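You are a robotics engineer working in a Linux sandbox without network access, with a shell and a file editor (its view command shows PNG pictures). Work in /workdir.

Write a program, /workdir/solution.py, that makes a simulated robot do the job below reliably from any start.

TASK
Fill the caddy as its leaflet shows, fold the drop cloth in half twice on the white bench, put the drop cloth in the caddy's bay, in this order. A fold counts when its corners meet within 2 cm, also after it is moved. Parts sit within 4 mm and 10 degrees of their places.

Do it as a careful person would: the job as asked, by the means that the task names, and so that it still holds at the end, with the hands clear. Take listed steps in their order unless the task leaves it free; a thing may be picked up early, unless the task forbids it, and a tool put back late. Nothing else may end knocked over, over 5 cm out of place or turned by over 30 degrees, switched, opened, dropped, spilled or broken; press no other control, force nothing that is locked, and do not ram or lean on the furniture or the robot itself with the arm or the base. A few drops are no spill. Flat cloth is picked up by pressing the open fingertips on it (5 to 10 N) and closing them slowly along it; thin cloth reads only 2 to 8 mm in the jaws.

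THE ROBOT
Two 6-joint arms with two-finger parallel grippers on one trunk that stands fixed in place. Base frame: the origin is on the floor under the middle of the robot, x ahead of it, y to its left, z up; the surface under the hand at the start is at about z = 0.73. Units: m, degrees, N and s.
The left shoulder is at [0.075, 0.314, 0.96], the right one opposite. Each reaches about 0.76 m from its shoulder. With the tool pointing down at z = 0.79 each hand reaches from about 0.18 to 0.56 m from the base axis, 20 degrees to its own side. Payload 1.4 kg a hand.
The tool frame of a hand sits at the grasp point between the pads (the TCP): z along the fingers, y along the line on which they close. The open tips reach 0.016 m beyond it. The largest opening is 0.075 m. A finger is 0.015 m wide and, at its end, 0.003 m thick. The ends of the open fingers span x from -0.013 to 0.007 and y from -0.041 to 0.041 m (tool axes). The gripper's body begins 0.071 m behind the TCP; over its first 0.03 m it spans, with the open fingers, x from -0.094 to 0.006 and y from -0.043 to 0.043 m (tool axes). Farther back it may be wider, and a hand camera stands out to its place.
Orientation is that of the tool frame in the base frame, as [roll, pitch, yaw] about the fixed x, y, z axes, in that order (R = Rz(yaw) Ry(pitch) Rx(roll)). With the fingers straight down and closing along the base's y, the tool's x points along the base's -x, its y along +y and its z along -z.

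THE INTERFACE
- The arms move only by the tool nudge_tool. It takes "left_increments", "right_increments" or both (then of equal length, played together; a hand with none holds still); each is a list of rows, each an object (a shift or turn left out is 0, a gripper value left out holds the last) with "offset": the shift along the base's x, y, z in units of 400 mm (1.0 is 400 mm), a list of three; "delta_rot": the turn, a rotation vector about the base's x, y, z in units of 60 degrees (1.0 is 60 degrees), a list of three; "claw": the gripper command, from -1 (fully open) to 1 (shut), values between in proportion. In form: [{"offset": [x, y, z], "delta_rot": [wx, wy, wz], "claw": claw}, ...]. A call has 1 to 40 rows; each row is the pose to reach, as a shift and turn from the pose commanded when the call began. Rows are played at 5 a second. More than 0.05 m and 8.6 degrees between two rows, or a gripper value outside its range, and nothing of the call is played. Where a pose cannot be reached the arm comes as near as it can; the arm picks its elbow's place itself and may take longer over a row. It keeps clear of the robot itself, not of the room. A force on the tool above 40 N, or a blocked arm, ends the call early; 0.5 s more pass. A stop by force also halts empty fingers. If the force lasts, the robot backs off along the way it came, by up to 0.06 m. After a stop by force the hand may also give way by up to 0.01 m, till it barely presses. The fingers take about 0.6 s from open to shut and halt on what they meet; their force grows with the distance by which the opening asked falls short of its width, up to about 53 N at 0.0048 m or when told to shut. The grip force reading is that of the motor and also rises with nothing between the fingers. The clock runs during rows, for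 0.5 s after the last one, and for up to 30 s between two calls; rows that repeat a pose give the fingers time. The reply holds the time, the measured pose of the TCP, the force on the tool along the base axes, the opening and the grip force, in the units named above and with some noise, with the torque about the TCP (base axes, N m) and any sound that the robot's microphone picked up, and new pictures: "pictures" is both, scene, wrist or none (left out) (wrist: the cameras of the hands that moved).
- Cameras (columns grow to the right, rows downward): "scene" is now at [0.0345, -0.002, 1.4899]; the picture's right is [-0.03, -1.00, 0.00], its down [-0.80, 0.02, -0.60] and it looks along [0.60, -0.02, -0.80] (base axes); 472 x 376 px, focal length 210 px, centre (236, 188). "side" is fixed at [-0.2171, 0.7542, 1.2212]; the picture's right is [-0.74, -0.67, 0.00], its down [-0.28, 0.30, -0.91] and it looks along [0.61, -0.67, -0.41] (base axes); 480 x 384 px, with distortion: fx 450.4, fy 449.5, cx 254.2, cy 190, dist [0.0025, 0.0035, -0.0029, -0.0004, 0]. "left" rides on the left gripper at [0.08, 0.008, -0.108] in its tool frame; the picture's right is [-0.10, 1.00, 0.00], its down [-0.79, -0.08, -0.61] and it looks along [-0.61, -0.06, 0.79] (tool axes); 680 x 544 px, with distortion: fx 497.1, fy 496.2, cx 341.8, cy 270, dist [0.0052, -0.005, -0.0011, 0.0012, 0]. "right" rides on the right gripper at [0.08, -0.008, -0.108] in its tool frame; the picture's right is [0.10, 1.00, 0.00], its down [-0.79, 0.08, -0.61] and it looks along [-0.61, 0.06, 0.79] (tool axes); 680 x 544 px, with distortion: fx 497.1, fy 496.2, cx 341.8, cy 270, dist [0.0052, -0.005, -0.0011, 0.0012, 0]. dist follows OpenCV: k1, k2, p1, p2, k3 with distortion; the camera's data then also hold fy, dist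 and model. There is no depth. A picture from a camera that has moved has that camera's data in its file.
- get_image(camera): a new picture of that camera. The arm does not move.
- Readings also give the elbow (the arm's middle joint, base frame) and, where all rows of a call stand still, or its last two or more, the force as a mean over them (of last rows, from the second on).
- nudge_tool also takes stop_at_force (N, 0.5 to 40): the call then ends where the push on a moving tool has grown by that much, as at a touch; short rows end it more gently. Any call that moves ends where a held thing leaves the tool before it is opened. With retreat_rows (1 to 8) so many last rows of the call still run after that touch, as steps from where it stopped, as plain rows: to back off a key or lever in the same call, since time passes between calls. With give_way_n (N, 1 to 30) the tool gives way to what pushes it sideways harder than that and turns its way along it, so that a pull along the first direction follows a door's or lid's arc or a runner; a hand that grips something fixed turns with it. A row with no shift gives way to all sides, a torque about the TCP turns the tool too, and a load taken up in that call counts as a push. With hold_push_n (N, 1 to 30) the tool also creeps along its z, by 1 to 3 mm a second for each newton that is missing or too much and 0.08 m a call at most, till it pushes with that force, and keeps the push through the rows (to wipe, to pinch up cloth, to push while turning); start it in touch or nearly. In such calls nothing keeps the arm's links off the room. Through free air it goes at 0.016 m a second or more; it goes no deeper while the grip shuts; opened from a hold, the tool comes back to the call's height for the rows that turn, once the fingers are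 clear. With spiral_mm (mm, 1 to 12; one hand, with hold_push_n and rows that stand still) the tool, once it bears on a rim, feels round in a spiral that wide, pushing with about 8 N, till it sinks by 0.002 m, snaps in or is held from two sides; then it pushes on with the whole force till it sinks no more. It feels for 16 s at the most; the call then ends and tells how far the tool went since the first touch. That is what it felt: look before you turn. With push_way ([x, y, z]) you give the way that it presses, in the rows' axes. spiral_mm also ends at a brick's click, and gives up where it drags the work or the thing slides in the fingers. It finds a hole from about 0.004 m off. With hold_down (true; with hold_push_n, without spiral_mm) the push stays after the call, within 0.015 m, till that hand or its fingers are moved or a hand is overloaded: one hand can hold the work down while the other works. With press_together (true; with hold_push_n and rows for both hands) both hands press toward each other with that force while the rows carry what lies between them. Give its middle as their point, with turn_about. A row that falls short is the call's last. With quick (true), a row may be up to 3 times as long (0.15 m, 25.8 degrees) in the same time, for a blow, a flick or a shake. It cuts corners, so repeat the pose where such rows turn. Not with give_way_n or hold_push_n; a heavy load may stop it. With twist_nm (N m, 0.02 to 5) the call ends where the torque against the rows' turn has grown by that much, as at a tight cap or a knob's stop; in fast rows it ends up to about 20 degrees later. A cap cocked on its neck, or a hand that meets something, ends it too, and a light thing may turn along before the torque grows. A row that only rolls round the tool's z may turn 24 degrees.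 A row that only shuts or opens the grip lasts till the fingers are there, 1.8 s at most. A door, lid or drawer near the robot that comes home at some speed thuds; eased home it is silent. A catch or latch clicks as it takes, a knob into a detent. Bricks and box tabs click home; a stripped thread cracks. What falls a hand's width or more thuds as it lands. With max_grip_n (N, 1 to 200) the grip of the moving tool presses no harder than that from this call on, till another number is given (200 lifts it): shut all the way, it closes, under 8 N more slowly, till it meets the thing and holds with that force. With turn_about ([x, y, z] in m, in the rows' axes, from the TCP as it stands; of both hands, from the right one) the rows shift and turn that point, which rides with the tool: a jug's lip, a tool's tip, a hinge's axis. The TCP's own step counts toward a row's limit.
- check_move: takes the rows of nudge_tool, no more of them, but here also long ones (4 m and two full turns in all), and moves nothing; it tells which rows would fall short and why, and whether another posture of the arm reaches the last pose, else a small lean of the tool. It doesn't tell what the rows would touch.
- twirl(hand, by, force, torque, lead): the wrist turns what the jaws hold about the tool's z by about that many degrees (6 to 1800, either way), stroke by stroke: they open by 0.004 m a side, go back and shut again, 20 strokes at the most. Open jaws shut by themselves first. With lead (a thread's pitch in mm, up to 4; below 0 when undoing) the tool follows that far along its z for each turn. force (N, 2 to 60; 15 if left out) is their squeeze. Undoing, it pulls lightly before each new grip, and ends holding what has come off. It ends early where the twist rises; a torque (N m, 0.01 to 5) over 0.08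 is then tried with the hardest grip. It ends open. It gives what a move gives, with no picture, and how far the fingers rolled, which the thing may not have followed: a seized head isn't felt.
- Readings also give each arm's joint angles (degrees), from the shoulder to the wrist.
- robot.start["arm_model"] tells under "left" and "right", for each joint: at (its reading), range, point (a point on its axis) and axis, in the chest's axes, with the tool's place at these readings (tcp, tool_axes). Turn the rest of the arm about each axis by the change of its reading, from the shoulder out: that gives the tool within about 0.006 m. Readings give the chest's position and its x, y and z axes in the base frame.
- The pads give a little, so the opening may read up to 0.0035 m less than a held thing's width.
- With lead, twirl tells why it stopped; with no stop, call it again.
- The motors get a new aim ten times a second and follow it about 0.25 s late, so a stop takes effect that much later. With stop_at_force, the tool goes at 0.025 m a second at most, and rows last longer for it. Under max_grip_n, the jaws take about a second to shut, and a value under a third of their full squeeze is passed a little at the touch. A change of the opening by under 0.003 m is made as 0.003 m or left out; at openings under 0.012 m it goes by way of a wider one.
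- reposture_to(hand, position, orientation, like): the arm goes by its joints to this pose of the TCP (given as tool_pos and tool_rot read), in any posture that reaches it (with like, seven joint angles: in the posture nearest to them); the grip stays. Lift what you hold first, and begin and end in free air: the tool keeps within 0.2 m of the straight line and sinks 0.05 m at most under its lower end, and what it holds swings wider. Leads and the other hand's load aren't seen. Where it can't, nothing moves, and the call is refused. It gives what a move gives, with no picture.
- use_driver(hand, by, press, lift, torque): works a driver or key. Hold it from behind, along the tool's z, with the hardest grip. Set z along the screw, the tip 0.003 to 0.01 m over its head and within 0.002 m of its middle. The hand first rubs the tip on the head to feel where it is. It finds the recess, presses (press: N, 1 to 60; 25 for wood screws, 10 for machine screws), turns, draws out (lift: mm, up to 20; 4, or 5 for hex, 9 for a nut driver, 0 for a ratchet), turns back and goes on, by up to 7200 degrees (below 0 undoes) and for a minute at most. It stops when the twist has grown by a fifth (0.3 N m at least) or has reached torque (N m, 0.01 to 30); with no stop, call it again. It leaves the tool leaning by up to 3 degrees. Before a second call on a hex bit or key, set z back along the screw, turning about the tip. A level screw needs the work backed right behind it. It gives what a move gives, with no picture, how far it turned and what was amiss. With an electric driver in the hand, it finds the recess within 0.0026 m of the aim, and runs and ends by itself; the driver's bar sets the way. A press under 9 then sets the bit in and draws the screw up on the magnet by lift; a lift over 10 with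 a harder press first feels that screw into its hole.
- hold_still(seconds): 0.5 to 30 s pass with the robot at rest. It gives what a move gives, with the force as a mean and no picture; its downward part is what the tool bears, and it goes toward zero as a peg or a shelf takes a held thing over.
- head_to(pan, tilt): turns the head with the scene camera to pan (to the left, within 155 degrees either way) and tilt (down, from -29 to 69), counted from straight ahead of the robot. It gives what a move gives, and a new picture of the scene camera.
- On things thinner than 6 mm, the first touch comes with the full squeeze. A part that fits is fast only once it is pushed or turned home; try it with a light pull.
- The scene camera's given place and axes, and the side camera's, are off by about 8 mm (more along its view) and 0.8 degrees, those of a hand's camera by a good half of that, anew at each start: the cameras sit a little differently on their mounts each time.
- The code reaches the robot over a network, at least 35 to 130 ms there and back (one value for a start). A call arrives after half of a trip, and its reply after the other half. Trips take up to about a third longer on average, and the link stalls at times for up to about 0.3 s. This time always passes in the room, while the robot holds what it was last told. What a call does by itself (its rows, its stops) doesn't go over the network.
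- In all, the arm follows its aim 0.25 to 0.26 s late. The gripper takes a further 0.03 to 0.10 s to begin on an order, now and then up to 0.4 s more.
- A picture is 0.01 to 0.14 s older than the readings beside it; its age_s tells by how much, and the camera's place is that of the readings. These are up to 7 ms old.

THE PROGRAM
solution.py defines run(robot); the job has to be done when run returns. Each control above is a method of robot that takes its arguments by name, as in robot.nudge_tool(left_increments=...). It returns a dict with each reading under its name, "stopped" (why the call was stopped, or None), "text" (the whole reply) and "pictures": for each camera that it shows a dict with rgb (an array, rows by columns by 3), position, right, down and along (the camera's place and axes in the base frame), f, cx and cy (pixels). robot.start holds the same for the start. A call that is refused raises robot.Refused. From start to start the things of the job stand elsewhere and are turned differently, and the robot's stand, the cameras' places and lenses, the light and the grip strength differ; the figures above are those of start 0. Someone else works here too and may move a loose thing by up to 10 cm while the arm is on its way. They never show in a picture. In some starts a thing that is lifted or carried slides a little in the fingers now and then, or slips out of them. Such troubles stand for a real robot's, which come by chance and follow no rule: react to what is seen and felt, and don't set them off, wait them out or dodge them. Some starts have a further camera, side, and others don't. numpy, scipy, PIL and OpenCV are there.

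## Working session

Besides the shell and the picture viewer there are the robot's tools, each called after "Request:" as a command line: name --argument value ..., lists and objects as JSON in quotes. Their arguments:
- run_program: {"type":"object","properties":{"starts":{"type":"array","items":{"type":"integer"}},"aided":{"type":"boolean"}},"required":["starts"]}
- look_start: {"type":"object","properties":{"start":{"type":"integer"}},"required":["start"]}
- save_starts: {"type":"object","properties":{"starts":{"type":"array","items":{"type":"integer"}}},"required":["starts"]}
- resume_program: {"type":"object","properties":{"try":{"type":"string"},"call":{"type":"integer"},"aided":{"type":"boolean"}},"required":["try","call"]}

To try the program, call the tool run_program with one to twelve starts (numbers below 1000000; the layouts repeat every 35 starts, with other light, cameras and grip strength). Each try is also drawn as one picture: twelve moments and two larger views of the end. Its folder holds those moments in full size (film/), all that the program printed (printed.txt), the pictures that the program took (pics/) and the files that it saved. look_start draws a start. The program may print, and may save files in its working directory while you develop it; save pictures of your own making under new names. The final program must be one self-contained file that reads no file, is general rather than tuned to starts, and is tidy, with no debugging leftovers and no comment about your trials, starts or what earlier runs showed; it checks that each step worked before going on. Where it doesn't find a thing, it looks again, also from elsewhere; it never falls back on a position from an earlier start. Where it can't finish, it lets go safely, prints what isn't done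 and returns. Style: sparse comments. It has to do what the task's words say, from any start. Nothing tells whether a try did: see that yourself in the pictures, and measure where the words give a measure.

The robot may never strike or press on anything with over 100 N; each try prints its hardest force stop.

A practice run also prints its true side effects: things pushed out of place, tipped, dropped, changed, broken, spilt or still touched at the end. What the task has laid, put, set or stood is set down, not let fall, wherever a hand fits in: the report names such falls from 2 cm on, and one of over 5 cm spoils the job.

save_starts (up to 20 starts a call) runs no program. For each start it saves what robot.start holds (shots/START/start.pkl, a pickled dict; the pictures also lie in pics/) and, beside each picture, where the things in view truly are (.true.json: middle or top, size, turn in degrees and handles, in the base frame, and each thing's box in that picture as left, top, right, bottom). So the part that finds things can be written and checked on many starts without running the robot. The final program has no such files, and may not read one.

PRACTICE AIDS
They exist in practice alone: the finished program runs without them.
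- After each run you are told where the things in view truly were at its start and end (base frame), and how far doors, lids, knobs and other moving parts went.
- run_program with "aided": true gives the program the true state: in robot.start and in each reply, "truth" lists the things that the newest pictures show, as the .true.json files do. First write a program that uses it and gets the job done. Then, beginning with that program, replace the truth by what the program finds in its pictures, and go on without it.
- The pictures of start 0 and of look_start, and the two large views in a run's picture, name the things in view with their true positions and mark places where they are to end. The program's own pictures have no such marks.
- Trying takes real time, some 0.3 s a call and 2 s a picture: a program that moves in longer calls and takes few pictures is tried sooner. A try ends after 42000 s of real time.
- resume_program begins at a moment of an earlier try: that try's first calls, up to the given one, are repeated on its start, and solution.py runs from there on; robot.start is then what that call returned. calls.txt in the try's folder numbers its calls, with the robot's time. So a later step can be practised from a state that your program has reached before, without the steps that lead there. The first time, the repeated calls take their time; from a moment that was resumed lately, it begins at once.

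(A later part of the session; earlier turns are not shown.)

Request:
run_program --starts '[1,2,7,10,13,18,22,23,24,26,29,30]' --aided true

```text
start 1: the program ran to its end; ended at 171 s after 110 calls; force stops 0; side effects: none; picture: runs/044_start1/film.png
truly, at the start (base frame, m): paint caddy middle [0.388, -0.405, 0.748], turned -81.0 degrees; red paint pot middle [0.282, 0.275, 0.764], turned -7.0 degrees; yellow paint pot middle [0.55, 0.272, 0.745], turned 87.0 degrees; green paint pot middle [0.23, 0.196, 0.764], turned 110.0 degrees; blue paint pot middle [0.359, 0.35, 0.752], turned -53.0 degrees; black paint pot middle [0.302, 0.342, 0.752], turned 129.0 degrees; stencil brush middle [0.475, 0.298, 0.791], turned -90.0 degrees; stencil brush middle [0.475, 0.246, 0.791], turned -90.0 degrees; stencil brush middle [0.475, 0.194, 0.791], turned -90.0 degrees; drop cloth middle [0.395, -0.02, 0.731], its own corners [[0.195, 0.127, 0.731], [0.197, -0.168, 0.731], [0.593, -0.166, 0.731], [0.593, 0.125, 0.731]], 99% lying open; white bench top [0.495, -0.27, 0.73], turned -90.0 degrees; caddy's bay top [0.442, -0.397, 0.736], turned -81.0 degrees; brown project board middle [0.37, 0.245, 0.745], turned -90.0 degrees; paint caddy leaflet middle [0.714, -0.039, 0.863], turned -90.0 degrees
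truly, at the end (base frame, m): paint caddy middle [0.388, -0.405, 0.748], turned -81.0 degrees; red paint pot middle [0.282, 0.275, 0.764], turned -7.0 degrees; yellow paint pot middle [0.55, 0.272, 0.745], turned 87.0 degrees; green paint pot middle [0.23, 0.196, 0.764], turned 110.0 degrees; blue paint pot middle [0.359, 0.35, 0.752], turned -53.0 degrees; black paint pot middle [0.302, 0.342, 0.752], turned 129.0 degrees; stencil brush middle [0.475, 0.298, 0.791], turned -90.0 degrees; stencil brush middle [0.475, 0.246, 0.791], turned -90.0 degrees; stencil brush middle [0.475, 0.194, 0.791], turned -90.0 degrees; drop cloth middle [0.367, -0.081, 0.732], its own corners [[0.423, 0.081, 0.733], [0.197, -0.086, 0.733], [0.195, -0.09, 0.732], [0.427, 0.078, 0.731]], 51% lying open; white bench top [0.495, -0.27, 0.73], turned -90.0 degrees; brown project board middle [0.37, 0.245, 0.745], turned -90.0 degrees; paint caddy leaflet middle [0.714, -0.039, 0.863], turned -90.0 degrees; tile collage leaflet middle [0.564, 0.03, 0.508], turned -90.0 degrees
ERR

start 2: the program ran to its end; ended at 188 s after 135 calls; force stops 0; side effects: none; picture: runs/044_start2/film.png
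truly, at the start (base frame, m): paint caddy middle [0.532, -0.352, 0.748], turned -73.0 degrees; red paint pot middle [0.638, 0.333, 0.745], turned 95.0 degrees; yellow paint pot middle [0.51, 0.31, 0.764], turned 71.0 degrees; green paint pot middle [0.354, 0.388, 0.745], turned 7.0 degrees; blue paint pot middle [0.295, 0.261, 0.752], turned -104.0 degrees; white paint pot middle [0.542, 0.205, 0.752], turned -159.0 degrees; black paint pot middle [0.552, 0.422, 0.752], turned 22.0 degrees; stencil brush middle [0.557, 0.351, 0.791], turned -84.0 degrees; stencil brush middle [0.563, 0.3, 0.791], turned -84.0 degrees; stencil brush middle [0.568, 0.248, 0.791], turned -84.0 degrees; drop cloth middle [0.445, 0.03, 0.731], its own corners [[0.245, 0.177, 0.731], [0.247, -0.118, 0.731], [0.643, -0.116, 0.731], [0.643, 0.175, 0.731]], 99% lying open; white bench top [0.545, -0.22, 0.73], turned -90.0 degrees; caddy's bay top [0.585, -0.336, 0.736], turned -73.0 degrees; brown project board middle [0.459, 0.288, 0.745], turned -84.0 degrees
truly, at the end (base frame, m): paint caddy middle [0.532, -0.352, 0.748], turned -73.0 degrees; red paint pot middle [0.638, 0.333, 0.745], turned 95.0 degrees; yellow paint pot middle [0.51, 0.31, 0.764], turned 71.0 degrees; green paint pot middle [0.354, 0.388, 0.745], turned 7.0 degrees; blue paint pot middle [0.295, 0.261, 0.752], turned -104.0 degrees; white paint pot middle [0.542, 0.205, 0.752], turned -159.0 degrees; black paint pot middle [0.552, 0.422, 0.752], turned 22.0 degrees; stencil brush middle [0.557, 0.351, 0.791], turned -84.0 degrees; stencil brush middle [0.563, 0.3, 0.791], turned -84.0 degrees; stencil brush middle [0.568, 0.248, 0.791], turned -84.0 degrees; drop cloth middle [0.411, -0.053, 0.732], its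 own corners [[0.475, 0.108, 0.733], [0.236, -0.058, 0.734], [0.238, -0.058, 0.732], [0.483, 0.106, 0.731]], 52% lying open; white bench top [0.545, -0.22, 0.73], turned -90.0 degrees; brown project board middle [0.459, 0.288, 0.745], turned -84.0 degrees; paint caddy leaflet middle [0.76, 0.082, 0.863], turned -90.0 degrees; tile collage leaflet middle [0.614, 0.08, 0.508], turned -90.0 degrees
ERR

start 7: the program ran to its end; ended at 167 s after 115 calls; force stops 0; side effects: none; picture: runs/044_start7/film.png
truly, at the start (base frame, m): paint caddy middle [0.419, -0.316, 0.748], turned -94.0 degrees; red paint pot middle [0.333, 0.286, 0.764], turned 71.0 degrees; yellow paint pot middle [0.566, 0.276, 0.752], turned 147.0 degrees; green paint pot middle [0.38, 0.372, 0.752], turned 52.0 degrees; blue paint pot middle [0.483, 0.399, 0.752], turned -45.0 degrees; white paint pot middle [0.235, 0.415, 0.752], turned -143.0 degrees; black paint pot middle [0.268, 0.224, 0.764], turned -127.0 degrees; stencil brush middle [0.469, 0.334, 0.791], turned -85.0 degrees; stencil brush middle [0.474, 0.283, 0.791], turned -85.0 degrees; stencil brush middle [0.479, 0.231, 0.791], turned -85.0 degrees; drop cloth middle [0.431, 0.046, 0.732], its own corners [[0.24, 0.199, 0.75], [0.226, -0.092, 0.731], [0.623, -0.109, 0.731], [0.635, 0.181, 0.731]], 100% lying open; white bench top [0.545, -0.22, 0.73], turned -90.0 degrees; caddy's bay top [0.474, -0.319, 0.736], turned -94.0 degrees; brown project board middle [0.369, 0.273, 0.745], turned -85.0 degrees
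truly, at the end (base frame, m): paint caddy middle [0.419, -0.316, 0.748], turned -94.0 degrees; red paint pot middle [0.333, 0.286, 0.764], turned 71.0 degrees; yellow paint pot middle [0.566, 0.276, 0.752], turned 147.0 degrees; green paint pot middle [0.38, 0.372, 0.752], turned 52.0 degrees; blue paint pot middle [0.483, 0.399, 0.752], turned -45.0 degrees; white paint pot middle [0.235, 0.415, 0.752], turned -143.0 degrees; black paint pot middle [0.268, 0.224, 0.764], turned -127.0 degrees; stencil brush middle [0.469, 0.334, 0.791], turned -85.0 degrees; stencil brush middle [0.474, 0.283, 0.791], turned -85.0 degrees; stencil brush middle [0.479, 0.231, 0.791], turned -85.0 degrees; drop cloth middle [0.377, -0.01, 0.732], its own corners [[0.417, 0.155, 0.733], [0.21, -0.023, 0.734], [0.209, -0.024, 0.732], [0.42, 0.152, 0.731]], 50% lying open; white bench top [0.545, -0.22, 0.73], turned -90.0 degrees; brown project board middle [0.369, 0.273, 0.745], turned -85.0 degrees; paint caddy leaflet middle [0.763, 0.074, 0.863], turned -93.0 degrees; tile collage leaflet middle [0.614, 0.08, 0.508], turned -90.0 degrees
ERR

start 10: the program ran to its end; ended at 164 s after 105 calls; force stops 0; side effects: none; picture: runs/044_start10/film.png
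truly, at the start (base frame, m): paint caddy middle [0.422, -0.251, 0.748], turned -87.0 degrees; red paint pot middle [0.428, 0.433, 0.752], turned -69.0 degrees; yellow paint pot middle [0.332, 0.404, 0.752], turned 116.0 degrees; green paint pot middle [0.455, 0.204, 0.764], turned -52.0 degrees; blue paint pot middle [0.587, 0.3, 0.752], turned 168.0 degrees; white paint pot middle [0.597, 0.213, 0.745], turned 92.0 degrees; black paint pot middle [0.214, 0.221, 0.745], turned -87.0 degrees; stencil brush middle [0.509, 0.325, 0.791], turned -90.0 degrees; stencil brush middle [0.509, 0.273, 0.791], turned -90.0 degrees; stencil brush middle [0.51, 0.221, 0.791], turned -90.0 degrees; drop cloth middle [0.456, 0.039, 0.731], its own corners [[0.262, 0.194, 0.732], [0.252, -0.101, 0.731], [0.648, -0.114, 0.731], [0.661, 0.171, 0.734]], 100% lying open; caddy's bay top [0.477, -0.248, 0.736], turned -87.0 degrees; brown project board middle [0.404, 0.273, 0.745], turned -90.0 degrees
truly, at the end (base frame, m): paint caddy middle [0.422, -0.251, 0.748], turned -87.0 degrees; red paint pot middle [0.428, 0.433, 0.752], turned -69.0 degrees; yellow paint pot middle [0.332, 0.404, 0.752], turned 116.0 degrees; green paint pot middle [0.455, 0.204, 0.764], turned -52.0 degrees; blue paint pot middle [0.587, 0.3, 0.752], turned 168.0 degrees; white paint pot middle [0.597, 0.213, 0.745], turned 92.0 degrees; black paint pot middle [0.214, 0.221, 0.745], turned -87.0 degrees; stencil brush middle [0.509, 0.325, 0.791], turned -90.0 degrees; stencil brush middle [0.509, 0.273, 0.791], turned -90.0 degrees; stencil brush middle [0.51, 0.221, 0.791], turned -90.0 degrees; drop cloth middle [0.394, 0.012, 0.733], its own corners [[0.478, 0.158, 0.734], [0.243, 0.06, 0.733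], [0.23, 0.048, 0.733], [0.487, 0.152, 0.731]], 50% lying open; white bench top [0.545, -0.22, 0.73], turned -90.0 degrees; brown project board middle [0.404, 0.273, 0.745], turned -90.0 degrees; paint caddy leaflet middle [0.755, -0.036, 0.863], turned -86.0 degrees; tile collage leaflet middle [0.614, 0.08, 0.508], turned -90.0 degrees
ERR

start 13: the program ran to its end; ended at 155 s after 91 calls; force stops 0; side effects: none; picture: runs/044_start13/film.png
truly, at the start (base frame, m): paint caddy middle [0.467, -0.285, 0.748], turned -172.0 degrees; red paint pot middle [0.314, 0.478, 0.752], turned 119.0 degrees; yellow paint pot middle [0.387, 0.371, 0.764], turned -169.0 degrees; green paint pot middle [0.574, 0.453, 0.752], turned -55.0 degrees; blue paint pot middle [0.566, 0.374, 0.752], turned -176.0 degrees; white paint pot middle [0.475, 0.53, 0.752], turned -91.0 degrees; black paint pot middle [0.427, 0.317, 0.764], turned -116.0 degrees; stencil brush middle [0.486, 0.424, 0.791], turned -94.0 degrees; stencil brush middle [0.483, 0.372, 0.791], turned -94.0 degrees; stencil brush middle [0.479, 0.32, 0.791], turned -94.0 degrees; drop cloth middle [0.445, 0.13, 0.731], its own corners [[0.245, 0.277, 0.731], [0.247, -0.018, 0.731], [0.643, -0.016, 0.731], [0.643, 0.275, 0.731]], 99% lying open; white bench top [0.545, -0.12, 0.73], turned -90.0 degrees; caddy's bay top [0.474, -0.34, 0.736], turned -172.0 degrees; brown project board middle [0.378, 0.38, 0.745], turned -94.0 degrees
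truly, at the end (base frame, m): paint caddy middle [0.467, -0.285, 0.748], turned -172.0 degrees; red paint pot middle [0.314, 0.478, 0.752], turned 119.0 degrees; yellow paint pot middle [0.387, 0.371, 0.764], turned -169.0 degrees; green paint pot middle [0.574, 0.453, 0.752], turned -55.0 degrees; blue paint pot middle [0.566, 0.374, 0.752], turned -176.0 degrees; white paint pot middle [0.475, 0.53, 0.752], turned -91.0 degrees; black paint pot middle [0.427, 0.317, 0.764], turned -116.0 degrees; stencil brush middle [0.486, 0.424, 0.791], turned -94.0 degrees; stencil brush middle [0.483, 0.372, 0.791], turned -94.0 degrees; stencil brush middle [0.479, 0.32, 0.791], turned -94.0 degrees; drop cloth middle [0.395, 0.092, 0.732], its own corners [[0.439, 0.261, 0.734], [0.223, 0.069, 0.734], [0.224, 0.066, 0.732], [0.441, 0.259, 0.732]], 51% lying open; white bench top [0.545, -0.12, 0.73], turned -90.0 degrees; caddy's bay top [0.474, -0.34, 0.736], turned -172.0 degrees; brown project board middle [0.378, 0.38, 0.745], turned -94.0 degrees; paint caddy leaflet middle [0.769, 0.144, 0.863], turned -89.0 degrees
ERR

start 18: the program ran to its end; ended at 157 s after 100 calls; force stops 0; side effects: none; picture: runs/044_start18/film.png
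truly, at the start (base frame, m): paint caddy middle [0.55, -0.425, 0.748], turned 172.0 degrees; red paint pot middle [0.39, 0.203, 0.752], turned -174.0 degrees; yellow paint pot middle [0.358, 0.411, 0.745], turned -4.0 degrees; green paint pot middle [0.613, 0.23, 0.752], turned 85.0 degrees; blue paint pot middle [0.571, 0.407, 0.752], turned -103.0 degrees; white paint pot middle [0.479, 0.429, 0.752], turned -103.0 degrees; black paint pot middle [0.508, 0.265, 0.764], turned 114.0 degrees; stencil brush middle [0.55, 0.352, 0.791], turned -90.0 degrees; stencil brush middle [0.55, 0.3, 0.791], turned -90.0 degrees; stencil brush middle [0.55, 0.248, 0.791], turned -90.0 degrees; drop cloth middle [0.495, 0.03, 0.731], its own corners [[0.295, 0.177, 0.731], [0.297, -0.118, 0.731], [0.693, -0.116, 0.731], [0.693, 0.175, 0.731]], 99% lying open; white bench top [0.595, -0.22, 0.73], turned -90.0 degrees; caddy's bay top [0.542, -0.479, 0.736], turned 172.0 degrees; brown project board middle [0.445, 0.3, 0.745], turned -90.0 degrees
truly, at the end (base frame, m): paint caddy middle [0.55, -0.425, 0.748], turned 172.0 degrees; red paint pot middle [0.39, 0.203, 0.752], turned -174.0 degrees; yellow paint pot middle [0.358, 0.411, 0.745], turned -4.0 degrees; green paint pot middle [0.613, 0.23, 0.752], turned 85.0 degrees; blue paint pot middle [0.571, 0.407, 0.752], turned -103.0 degrees; white paint pot middle [0.479, 0.429, 0.752], turned -103.0 degrees; black paint pot middle [0.508, 0.265, 0.764], turned 114.0 degrees; stencil brush middle [0.55, 0.352, 0.791], turned -90.0 degrees; stencil brush middle [0.55, 0.3, 0.791], turned -90.0 degrees; stencil brush middle [0.55, 0.248, 0.791], turned -90.0 degrees; drop cloth middle [0.45, -0.059, 0.732], its own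 corners [[0.521, 0.102, 0.733], [0.276, -0.054, 0.733], [0.278, -0.06, 0.732], [0.523, 0.096, 0.731]], 51% lying open; white bench top [0.595, -0.22, 0.73], turned -90.0 degrees; brown project board middle [0.445, 0.3, 0.745], turned -90.0 degrees; paint caddy leaflet middle [0.808, -0.02, 0.863], turned -88.0 degrees
ERR

start 22: the program ran to its end; ended at 158 s after 98 calls; force stops 0; side effects: none; picture: runs/044_start22/film.png
truly, at the start (base frame, m): paint caddy middle [0.505, -0.507, 0.748], turned -102.0 degrees; red paint pot middle [0.481, 0.182, 0.764], turned 123.0 degrees; yellow paint pot middle [0.469, 0.3, 0.752], turned -127.0 degrees; green paint pot middle [0.633, 0.238, 0.745], turned -88.0 degrees; blue paint pot middle [0.642, 0.15, 0.752], turned 161.0 degrees; white paint pot middle [0.276, 0.261, 0.752], turned -101.0 degrees; black paint pot middle [0.312, 0.33, 0.752], turned 168.0 degrees; stencil brush middle [0.559, 0.259, 0.791], turned -88.0 degrees; stencil brush middle [0.561, 0.208, 0.791], turned -88.0 degrees; stencil brush middle [0.564, 0.156, 0.791], turned -88.0 degrees; drop cloth middle [0.482, -0.062, 0.731], its own corners [[0.282, 0.084, 0.731], [0.284, -0.211, 0.731], [0.681, -0.207, 0.731], [0.679, 0.083, 0.731]], 100% lying open; caddy's bay top [0.559, -0.519, 0.736], turned -102.0 degrees; brown project board middle [0.456, 0.203, 0.745], turned -88.0 degrees
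truly, at the end (base frame, m): paint caddy middle [0.505, -0.507, 0.748], turned -102.0 degrees; red paint pot middle [0.481, 0.182, 0.764], turned 123.0 degrees; yellow paint pot middle [0.469, 0.3, 0.752], turned -127.0 degrees; green paint pot middle [0.633, 0.238, 0.745], turned -88.0 degrees; blue paint pot middle [0.642, 0.15, 0.752], turned 161.0 degrees; white paint pot middle [0.276, 0.261, 0.752], turned -101.0 degrees; black paint pot middle [0.312, 0.33, 0.752], turned 168.0 degrees; stencil brush middle [0.559, 0.259, 0.791], turned -88.0 degrees; stencil brush middle [0.561, 0.208, 0.791], turned -88.0 degrees; stencil brush middle [0.564, 0.156, 0.791], turned -88.0 degrees; drop cloth middle [0.427, -0.084, 0.732], its own corners [[0.486, 0.073, 0.733], [0.26, -0.073, 0.734], [0.261, -0.073, 0.732], [0.493, 0.068, 0.731]], 50% lying open; white bench top [0.595, -0.32, 0.73], turned -90.0 degrees; brown project board middle [0.456, 0.203, 0.745], turned -88.0 degrees; tile collage leaflet middle [0.664, -0.02, 0.508], turned -90.0 degrees; paint caddy leaflet middle [0.82, -0.009, 0.863], turned -93.0 degrees
ERR

start 23: the program ran to its end; ended at 92 s after 39 calls; force stops 0; side effects: none; picture: runs/044_start23/film.png
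truly, at the start (base frame, m): paint caddy middle [0.451, -0.273, 0.748], turned -175.0 degrees; red paint pot middle [0.44, 0.208, 0.746], turned 178.0 degrees; yellow paint pot middle [0.366, 0.46, 0.752], turned -95.0 degrees; green paint pot middle [0.215, 0.337, 0.752], turned 11.0 degrees; blue paint pot middle [0.358, 0.238, 0.753], turned -112.0 degrees; white paint pot middle [0.336, 0.442, 0.745], turned 179.0 degrees; black paint pot middle [0.376, 0.359, 0.764], turned 19.0 degrees; stencil brush middle [0.518, 0.383, 0.791], turned -89.0 degrees; stencil brush middle [0.519, 0.331, 0.791], turned -89.0 degrees; stencil brush middle [0.519, 0.279, 0.791], turned -89.0 degrees; drop cloth middle [0.445, 0.08, 0.731], its own corners [[0.245, 0.227, 0.731], [0.247, -0.068, 0.731], [0.643, -0.066, 0.731], [0.643, 0.225, 0.731]], 99% lying open; white bench top [0.545, -0.17, 0.73], turned -90.0 degrees; caddy's bay top [0.456, -0.328, 0.736], turned -175.0 degrees; brown project board middle [0.414, 0.33, 0.745], turned -89.0 degrees
truly, at the end (base frame, m): paint caddy middle [0.451, -0.273, 0.748], turned -175.0 degrees; red paint pot middle [0.583, 0.11, 0.745], turned 143.0 degrees; yellow paint pot middle [0.366, 0.46, 0.752], turned -95.0 degrees; green paint pot middle [0.215, 0.337, 0.752], turned 11.0 degrees; blue paint pot middle [0.359, 0.237, 0.752], turned -109.0 degrees; white paint pot middle [0.336, 0.442, 0.745], turned 179.0 degrees; black paint pot middle [0.376, 0.359, 0.764], turned 19.0 degrees; stencil brush middle [0.518, 0.383, 0.791], turned -89.0 degrees; stencil brush middle [0.519, 0.331, 0.791], turned -89.0 degrees; stencil brush middle [0.519, 0.279, 0.791], turned -89.0 degrees; drop cloth middle [0.288, 0.029, 0.744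], its own corners [[0.254, 0.115, 0.731], [0.168, 0.005, 0.706], [0.173, -0.018, 0.691], [0.398, 0.004, 0.731]], 31% lying open; white bench top [0.545, -0.17, 0.73], turned -90.0 degrees; caddy's bay top [0.456, -0.328, 0.736], turned -175.0 degrees; brown project board middle [0.414, 0.33, 0.745], turned -89.0 degrees; paint caddy leaflet middle [0.753, 0.102, 0.863], turned -91.0 degrees
ERR

start 24: the program ran to its end; ended at 185 s after 128 calls; force stops 0; side effects: none; picture: runs/044_start24/film.png
truly, at the start (base frame, m): paint caddy middle [0.499, -0.419, 0.748], turned 123.0 degrees; red paint pot middle [0.573, 0.295, 0.752], turned 172.0 degrees; yellow paint pot middle [0.44, 0.328, 0.752], turned -67.0 degrees; green paint pot middle [0.318, 0.273, 0.764], turned 160.0 degrees; blue paint pot middle [0.446, 0.233, 0.764], turned 22.0 degrees; white paint pot middle [0.638, 0.258, 0.752], turned -14.0 degrees; black paint pot middle [0.264, 0.284, 0.752], turned 41.0 degrees; stencil brush middle [0.55, 0.252, 0.791], turned -90.0 degrees; stencil brush middle [0.55, 0.2, 0.791], turned -90.0 degrees; stencil brush middle [0.55, 0.148, 0.791], turned -90.0 degrees; drop cloth middle [0.486, -0.047, 0.731], its own corners [[0.291, 0.106, 0.731], [0.283, -0.189, 0.731], [0.68, -0.199, 0.731], [0.688, 0.091, 0.731]], 100% lying open; caddy's bay top [0.453, -0.449, 0.736], turned 123.0 degrees; brown project board middle [0.445, 0.2, 0.745], turned -90.0 degrees
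truly, at the end (base frame, m): paint caddy middle [0.499, -0.419, 0.748], turned 123.0 degrees; red paint pot middle [0.573, 0.295, 0.752], turned 172.0 degrees; yellow paint pot middle [0.44, 0.328, 0.752], turned -67.0 degrees; green paint pot middle [0.318, 0.273, 0.764], turned 160.0 degrees; blue paint pot middle [0.446, 0.233, 0.764], turned 22.0 degrees; white paint pot middle [0.638, 0.258, 0.752], turned -14.0 degrees; black paint pot middle [0.264, 0.284, 0.752], turned 41.0 degrees; stencil brush middle [0.55, 0.252, 0.791], turned -90.0 degrees; stencil brush middle [0.55, 0.2, 0.791], turned -90.0 degrees; stencil brush middle [0.55, 0.148, 0.791], turned -90.0 degrees; drop cloth middle [0.444, -0.077, 0.732], its own corners [[0.536, 0.074, 0.733], [0.271, -0.054, 0.734], [0.273, -0.055, 0.732], [0.541, 0.068, 0.731]], 51% lying open; white bench top [0.595, -0.32, 0.73], turned -90.0 degrees; brown project board middle [0.445, 0.2, 0.745], turned -90.0 degrees; tile collage leaflet middle [0.664, -0.02, 0.508], turned -90.0 degrees; paint caddy leaflet middle [0.829, -0.075, 0.863], turned -90.0 degrees
ERR

start 26: the program ran to its end; ended at 135 s after 76 calls; force stops 0; side effects: none; picture: runs/044_start26/film.png
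truly, at the start (base frame, m): paint caddy middle [0.451, -0.436, 0.748], turned -160.0 degrees; red paint pot middle [0.4, 0.251, 0.764], turned -58.0 degrees; yellow paint pot middle [0.297, 0.414, 0.745], turned -180.0 degrees; green paint pot middle [0.228, 0.314, 0.752], turned 100.0 degrees; blue paint pot middle [0.413, 0.335, 0.764], turned 170.0 degrees; white paint pot middle [0.381, 0.421, 0.752], turned -139.0 degrees; black paint pot middle [0.587, 0.373, 0.752], turned 23.0 degrees; stencil brush middle [0.5, 0.352, 0.791], turned -90.0 degrees; stencil brush middle [0.5, 0.3, 0.791], turned -90.0 degrees; stencil brush middle [0.5, 0.248, 0.791], turned -90.0 degrees; drop cloth middle [0.409, 0.039, 0.731], its own corners [[0.197, 0.168, 0.731], [0.225, -0.126, 0.731], [0.619, -0.089, 0.731], [0.593, 0.2, 0.731]], 100% lying open; white bench top [0.545, -0.22, 0.73], turned -90.0 degrees; caddy's bay top [0.469, -0.488, 0.736], turned -160.0 degrees; brown project board middle [0.395, 0.3, 0.745], turned -90.0 degrees
truly, at the end (base frame, m): paint caddy middle [0.451, -0.436, 0.748], turned -160.0 degrees; red paint pot middle [0.4, 0.251, 0.764], turned -58.0 degrees; yellow paint pot middle [0.297, 0.414, 0.745], turned -180.0 degrees; green paint pot middle [0.228, 0.314, 0.752], turned 100.0 degrees; blue paint pot middle [0.413, 0.335, 0.764], turned 170.0 degrees; white paint pot middle [0.381, 0.421, 0.752], turned -139.0 degrees; black paint pot middle [0.587, 0.373, 0.752], turned 23.0 degrees; stencil brush middle [0.5, 0.352, 0.791], turned -90.0 degrees; stencil brush middle [0.5, 0.3, 0.791], turned -90.0 degrees; stencil brush middle [0.5, 0.248, 0.791], turned -90.0 degrees; drop cloth middle [0.363, 0.002, 0.732], its own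 corners [[0.416, 0.169, 0.732], [0.189, -0.012, 0.733], [0.191, -0.014, 0.731], [0.421, 0.165, 0.731]], 52% lying open; white bench top [0.545, -0.22, 0.73], turned -90.0 degrees; caddy's bay top [0.469, -0.488, 0.736], turned -160.0 degrees; brown project board middle [0.395, 0.3, 0.745], turned -90.0 degrees; paint caddy leaflet middle [0.765, 0.106, 0.863], turned -91.0 degrees
ERR

start 29: the program ran to its end; ended at 170 s after 108 calls; force stops 0; side effects: none; picture: runs/044_start29/film.png
truly, at the start (base frame, m): paint caddy middle [0.452, -0.326, 0.748], turned 73.0 degrees; red paint pot middle [0.594, 0.185, 0.753], turned 142.0 degrees; yellow paint pot middle [0.474, 0.199, 0.764], turned 166.0 degrees; green paint pot middle [0.329, 0.261, 0.764], turned -13.0 degrees; blue paint pot middle [0.277, 0.262, 0.752], turned -37.0 degrees; white paint pot middle [0.278, 0.349, 0.752], turned -161.0 degrees; black paint pot middle [0.389, 0.37, 0.752], turned -83.0 degrees; stencil brush middle [0.548, 0.314, 0.791], turned -95.0 degrees; stencil brush middle [0.543, 0.262, 0.791], turned -95.0 degrees; stencil brush middle [0.538, 0.211, 0.791], turned -95.0 degrees; drop cloth middle [0.445, 0.03, 0.731], its own corners [[0.245, 0.177, 0.731], [0.247, -0.118, 0.731], [0.643, -0.116, 0.731], [0.643, 0.175, 0.731]], 99% lying open; white bench top [0.545, -0.22, 0.73], turned -90.0 degrees; caddy's bay top [0.399, -0.31, 0.736], turned 73.0 degrees; brown project board middle [0.439, 0.272, 0.745], turned -95.0 degrees
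truly, at the end (base frame, m): paint caddy middle [0.452, -0.326, 0.748], turned 73.0 degrees; red paint pot middle [0.592, 0.184, 0.752], turned 136.0 degrees; yellow paint pot middle [0.474, 0.199, 0.764], turned 166.0 degrees; green paint pot middle [0.329, 0.261, 0.764], turned -13.0 degrees; blue paint pot middle [0.277, 0.262, 0.752], turned -37.0 degrees; white paint pot middle [0.278, 0.349, 0.752], turned -161.0 degrees; black paint pot middle [0.389, 0.37, 0.752], turned -83.0 degrees; stencil brush middle [0.548, 0.314, 0.791], turned -95.0 degrees; stencil brush middle [0.543, 0.262, 0.791], turned -95.0 degrees; stencil brush middle [0.538, 0.211, 0.791], turned -95.0 degrees; drop cloth middle [0.416, 0.003, 0.732], its own corners [[0.452, 0.168, 0.733], [0.248, -0.014, 0.733], [0.248, -0.016, 0.732], [0.459, 0.168, 0.732]], 50% lying open; white bench top [0.545, -0.22, 0.73], turned -90.0 degrees; caddy's bay top [0.399, -0.31, 0.736], turned 73.0 degrees; brown project board middle [0.439, 0.272, 0.745], turned -95.0 degrees; paint caddy leaflet middle [0.783, 0.03, 0.863], turned -90.0 degrees; tile collage leaflet middle [0.614, 0.08, 0.508], turned -90.0 degrees
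ERR

start 30: the program ran to its end; ended at 147 s after 88 calls; force stops 0; side effects: kit pot3 on the floor; picture: runs/044_start30/film.png
truly, at the start (base frame, m): paint caddy middle [0.502, -0.225, 0.748], turned 86.0 degrees; red paint pot middle [0.399, 0.535, 0.752], turned -46.0 degrees; yellow paint pot middle [0.351, 0.43, 0.764], turned 89.0 degrees; green paint pot middle [0.483, 0.518, 0.752], turned -45.0 degrees; blue paint pot middle [0.322, 0.241, 0.746], turned 179.0 degrees; white paint pot middle [0.211, 0.418, 0.752], turned 128.0 degrees; black paint pot middle [0.449, 0.397, 0.764], turned -67.0 degrees; stencil brush middle [0.528, 0.417, 0.791], turned -88.0 degrees; stencil brush middle [0.53, 0.365, 0.791], turned -88.0 degrees; stencil brush middle [0.531, 0.313, 0.791], turned -88.0 degrees; drop cloth middle [0.445, 0.13, 0.731], its own corners [[0.246, 0.277, 0.731], [0.247, -0.018, 0.731], [0.643, -0.016, 0.731], [0.643, 0.275, 0.731]], 99% lying open; white bench top [0.545, -0.12, 0.73], turned -90.0 degrees; caddy's bay top [0.447, -0.22, 0.736], turned 86.0 degrees; brown project board middle [0.425, 0.362, 0.745], turned -88.0 degrees
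truly, at the end (base frame, m): paint caddy middle [0.502, -0.225, 0.748], turned 86.0 degrees; red paint pot middle [0.399, 0.535, 0.752], turned -46.0 degrees; yellow paint pot middle [0.351, 0.43, 0.764], turned 89.0 degrees; green paint pot middle [0.483, 0.518, 0.752], turned -45.0 degrees; white paint pot middle [0.211, 0.418, 0.752], turned 128.0 degrees; black paint pot middle [0.449, 0.397, 0.764], turned -67.0 degrees; stencil brush middle [0.528, 0.417, 0.791], turned -88.0 degrees; stencil brush middle [0.53, 0.365, 0.791], turned -88.0 degrees; stencil brush middle [0.531, 0.313, 0.791], turned -88.0 degrees; drop cloth middle [0.397, 0.081, 0.732], its own corners [[0.441, 0.245, 0.733], [0.229, 0.073, 0.733], [0.229, 0.068, 0.732], [0.443, 0.241, 0.731]], 50% lying open; white bench top [0.545, -0.12, 0.73], turned -90.0 degrees; brown project board middle [0.425, 0.362, 0.745], turned -88.0 degrees; paint caddy leaflet middle [0.772, 0.139, 0.863], turned -90.0 degrees
ERR
```

```bash
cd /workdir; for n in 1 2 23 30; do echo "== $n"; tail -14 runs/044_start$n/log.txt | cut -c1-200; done
```

```text
== 1
  File "solution.py", line 2326, in fold_again
    if self.pinch(half, pinches, 9, ([left], TWO_LAYERS), ([right], EMPTY)):
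       ~~~~~~~~~~^^^^^^^^^^^^^^^^^^^^^^^^^^^^^^^^^^^^^^^^^^^^^^^^^^^^^^^^^^
  File "solution.py", line 2598, in pinch
    s.smooth(cloth, pull); report(s, 'led')
    ~~~~~~~~^^^^^^^^^^^^^
  File "solution.py", line 2240, in smooth
    self.travel({arm: arm.raised(p, R, p[2] + 0.04) for arm, (p, R) in poses.items()}, openings=dict.fromkeys(poses, 0.032))
    ~~~~~~~~~~~^^^^^^^^^^^^^^^^^^^^^^^^^^^^^^^^^^^^^^^^^^^^^^^^^^^^^^^^^^^^^^^^^^^^^^^^^^^^^^^^^^^^^^^^^^^^^^^^^^^^^^^^^^^^^
  File "solution.py", line 1114, in travel
    raise Blocked(f'the {arm.name} hand was stopped on its way')
<run_path>.Blocked: the left hand was stopped on its way

real 988 sim 171
== 2
  File "solution.py", line 2326, in fold_again
    if self.pinch(half, pinches, 9, ([left], TWO_LAYERS), ([right], EMPTY)):
       ~~~~~~~~~~^^^^^^^^^^^^^^^^^^^^^^^^^^^^^^^^^^^^^^^^^^^^^^^^^^^^^^^^^^
  File "solution.py", line 2598, in pinch
    s.smooth(cloth, pull); report(s, 'led')
    ~~~~~~~~^^^^^^^^^^^^^
  File "solution.py", line 2240, in smooth
    self.travel({arm: arm.raised(p, R, p[2] + 0.04) for arm, (p, R) in poses.items()}, openings=dict.fromkeys(poses, 0.032))
    ~~~~~~~~~~~^^^^^^^^^^^^^^^^^^^^^^^^^^^^^^^^^^^^^^^^^^^^^^^^^^^^^^^^^^^^^^^^^^^^^^^^^^^^^^^^^^^^^^^^^^^^^^^^^^^^^^^^^^^^^
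  File "solution.py", line 1114, in travel
    raise Blocked(f'the {arm.name} hand was stopped on its way')
<run_path>.Blocked: the left hand was stopped on its way

real 1008 sim 188
== 23
  File "solution.py", line 2609, in run
    quarter = w.fold_again(w.fold_once())
                           ~~~~~~~~~~~^^
  File "solution.py", line 2319, in fold_once
    return self.find_half(site)
           ~~~~~~~~~~~~~~^^^^^^
  File "solution.py", line 2304, in find_half
    return self.locate(guess, 0.06, {self.left: (guess.world([-0.02, 0, 0]), guess.place[2])}, 0.17)
           ~~~~~~~~~~~^^^^^^^^^^^^^^^^^^^^^^^^^^^^^^^^^^^^^^^^^^^^^^^^^^^^^^^^^^^^^^^^^^^^^^^^^^^^^^
  File "solution.py", line 2181, in locate
    raise Trouble('the cloth does not lie as it should')
<run_path>.Trouble: the cloth does not lie as it should

real 487 sim 92
== 30
  File "solution.py", line 2326, in fold_again
    if self.pinch(half, pinches, 9, ([left], TWO_LAYERS), ([right], EMPTY)):
       ~~~~~~~~~~^^^^^^^^^^^^^^^^^^^^^^^^^^^^^^^^^^^^^^^^^^^^^^^^^^^^^^^^^^
  File "solution.py", line 2598, in pinch
    s.smooth(cloth, pull); report(s, 'led')
    ~~~~~~~~^^^^^^^^^^^^^
  File "solution.py", line 2240, in smooth
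    self.travel({arm: arm.raised(p, R, p[2] + 0.04) for arm, (p, R) in poses.items()}, openings=dict.fromkeys(poses, 0.032))
    ~~~~~~~~~~~^^^^^^^^^^^^^^^^^^^^^^^^^^^^^^^^^^^^^^^^^^^^^^^^^^^^^^^^^^^^^^^^^^^^^^^^^^^^^^^^^^^^^^^^^^^^^^^^^^^^^^^^^^^^^
  File "solution.py", line 1114, in travel
    raise Blocked(f'the {arm.name} hand was stopped on its way')
<run_path>.Blocked: the left hand was stopped on its way

real 754 sim 147
```

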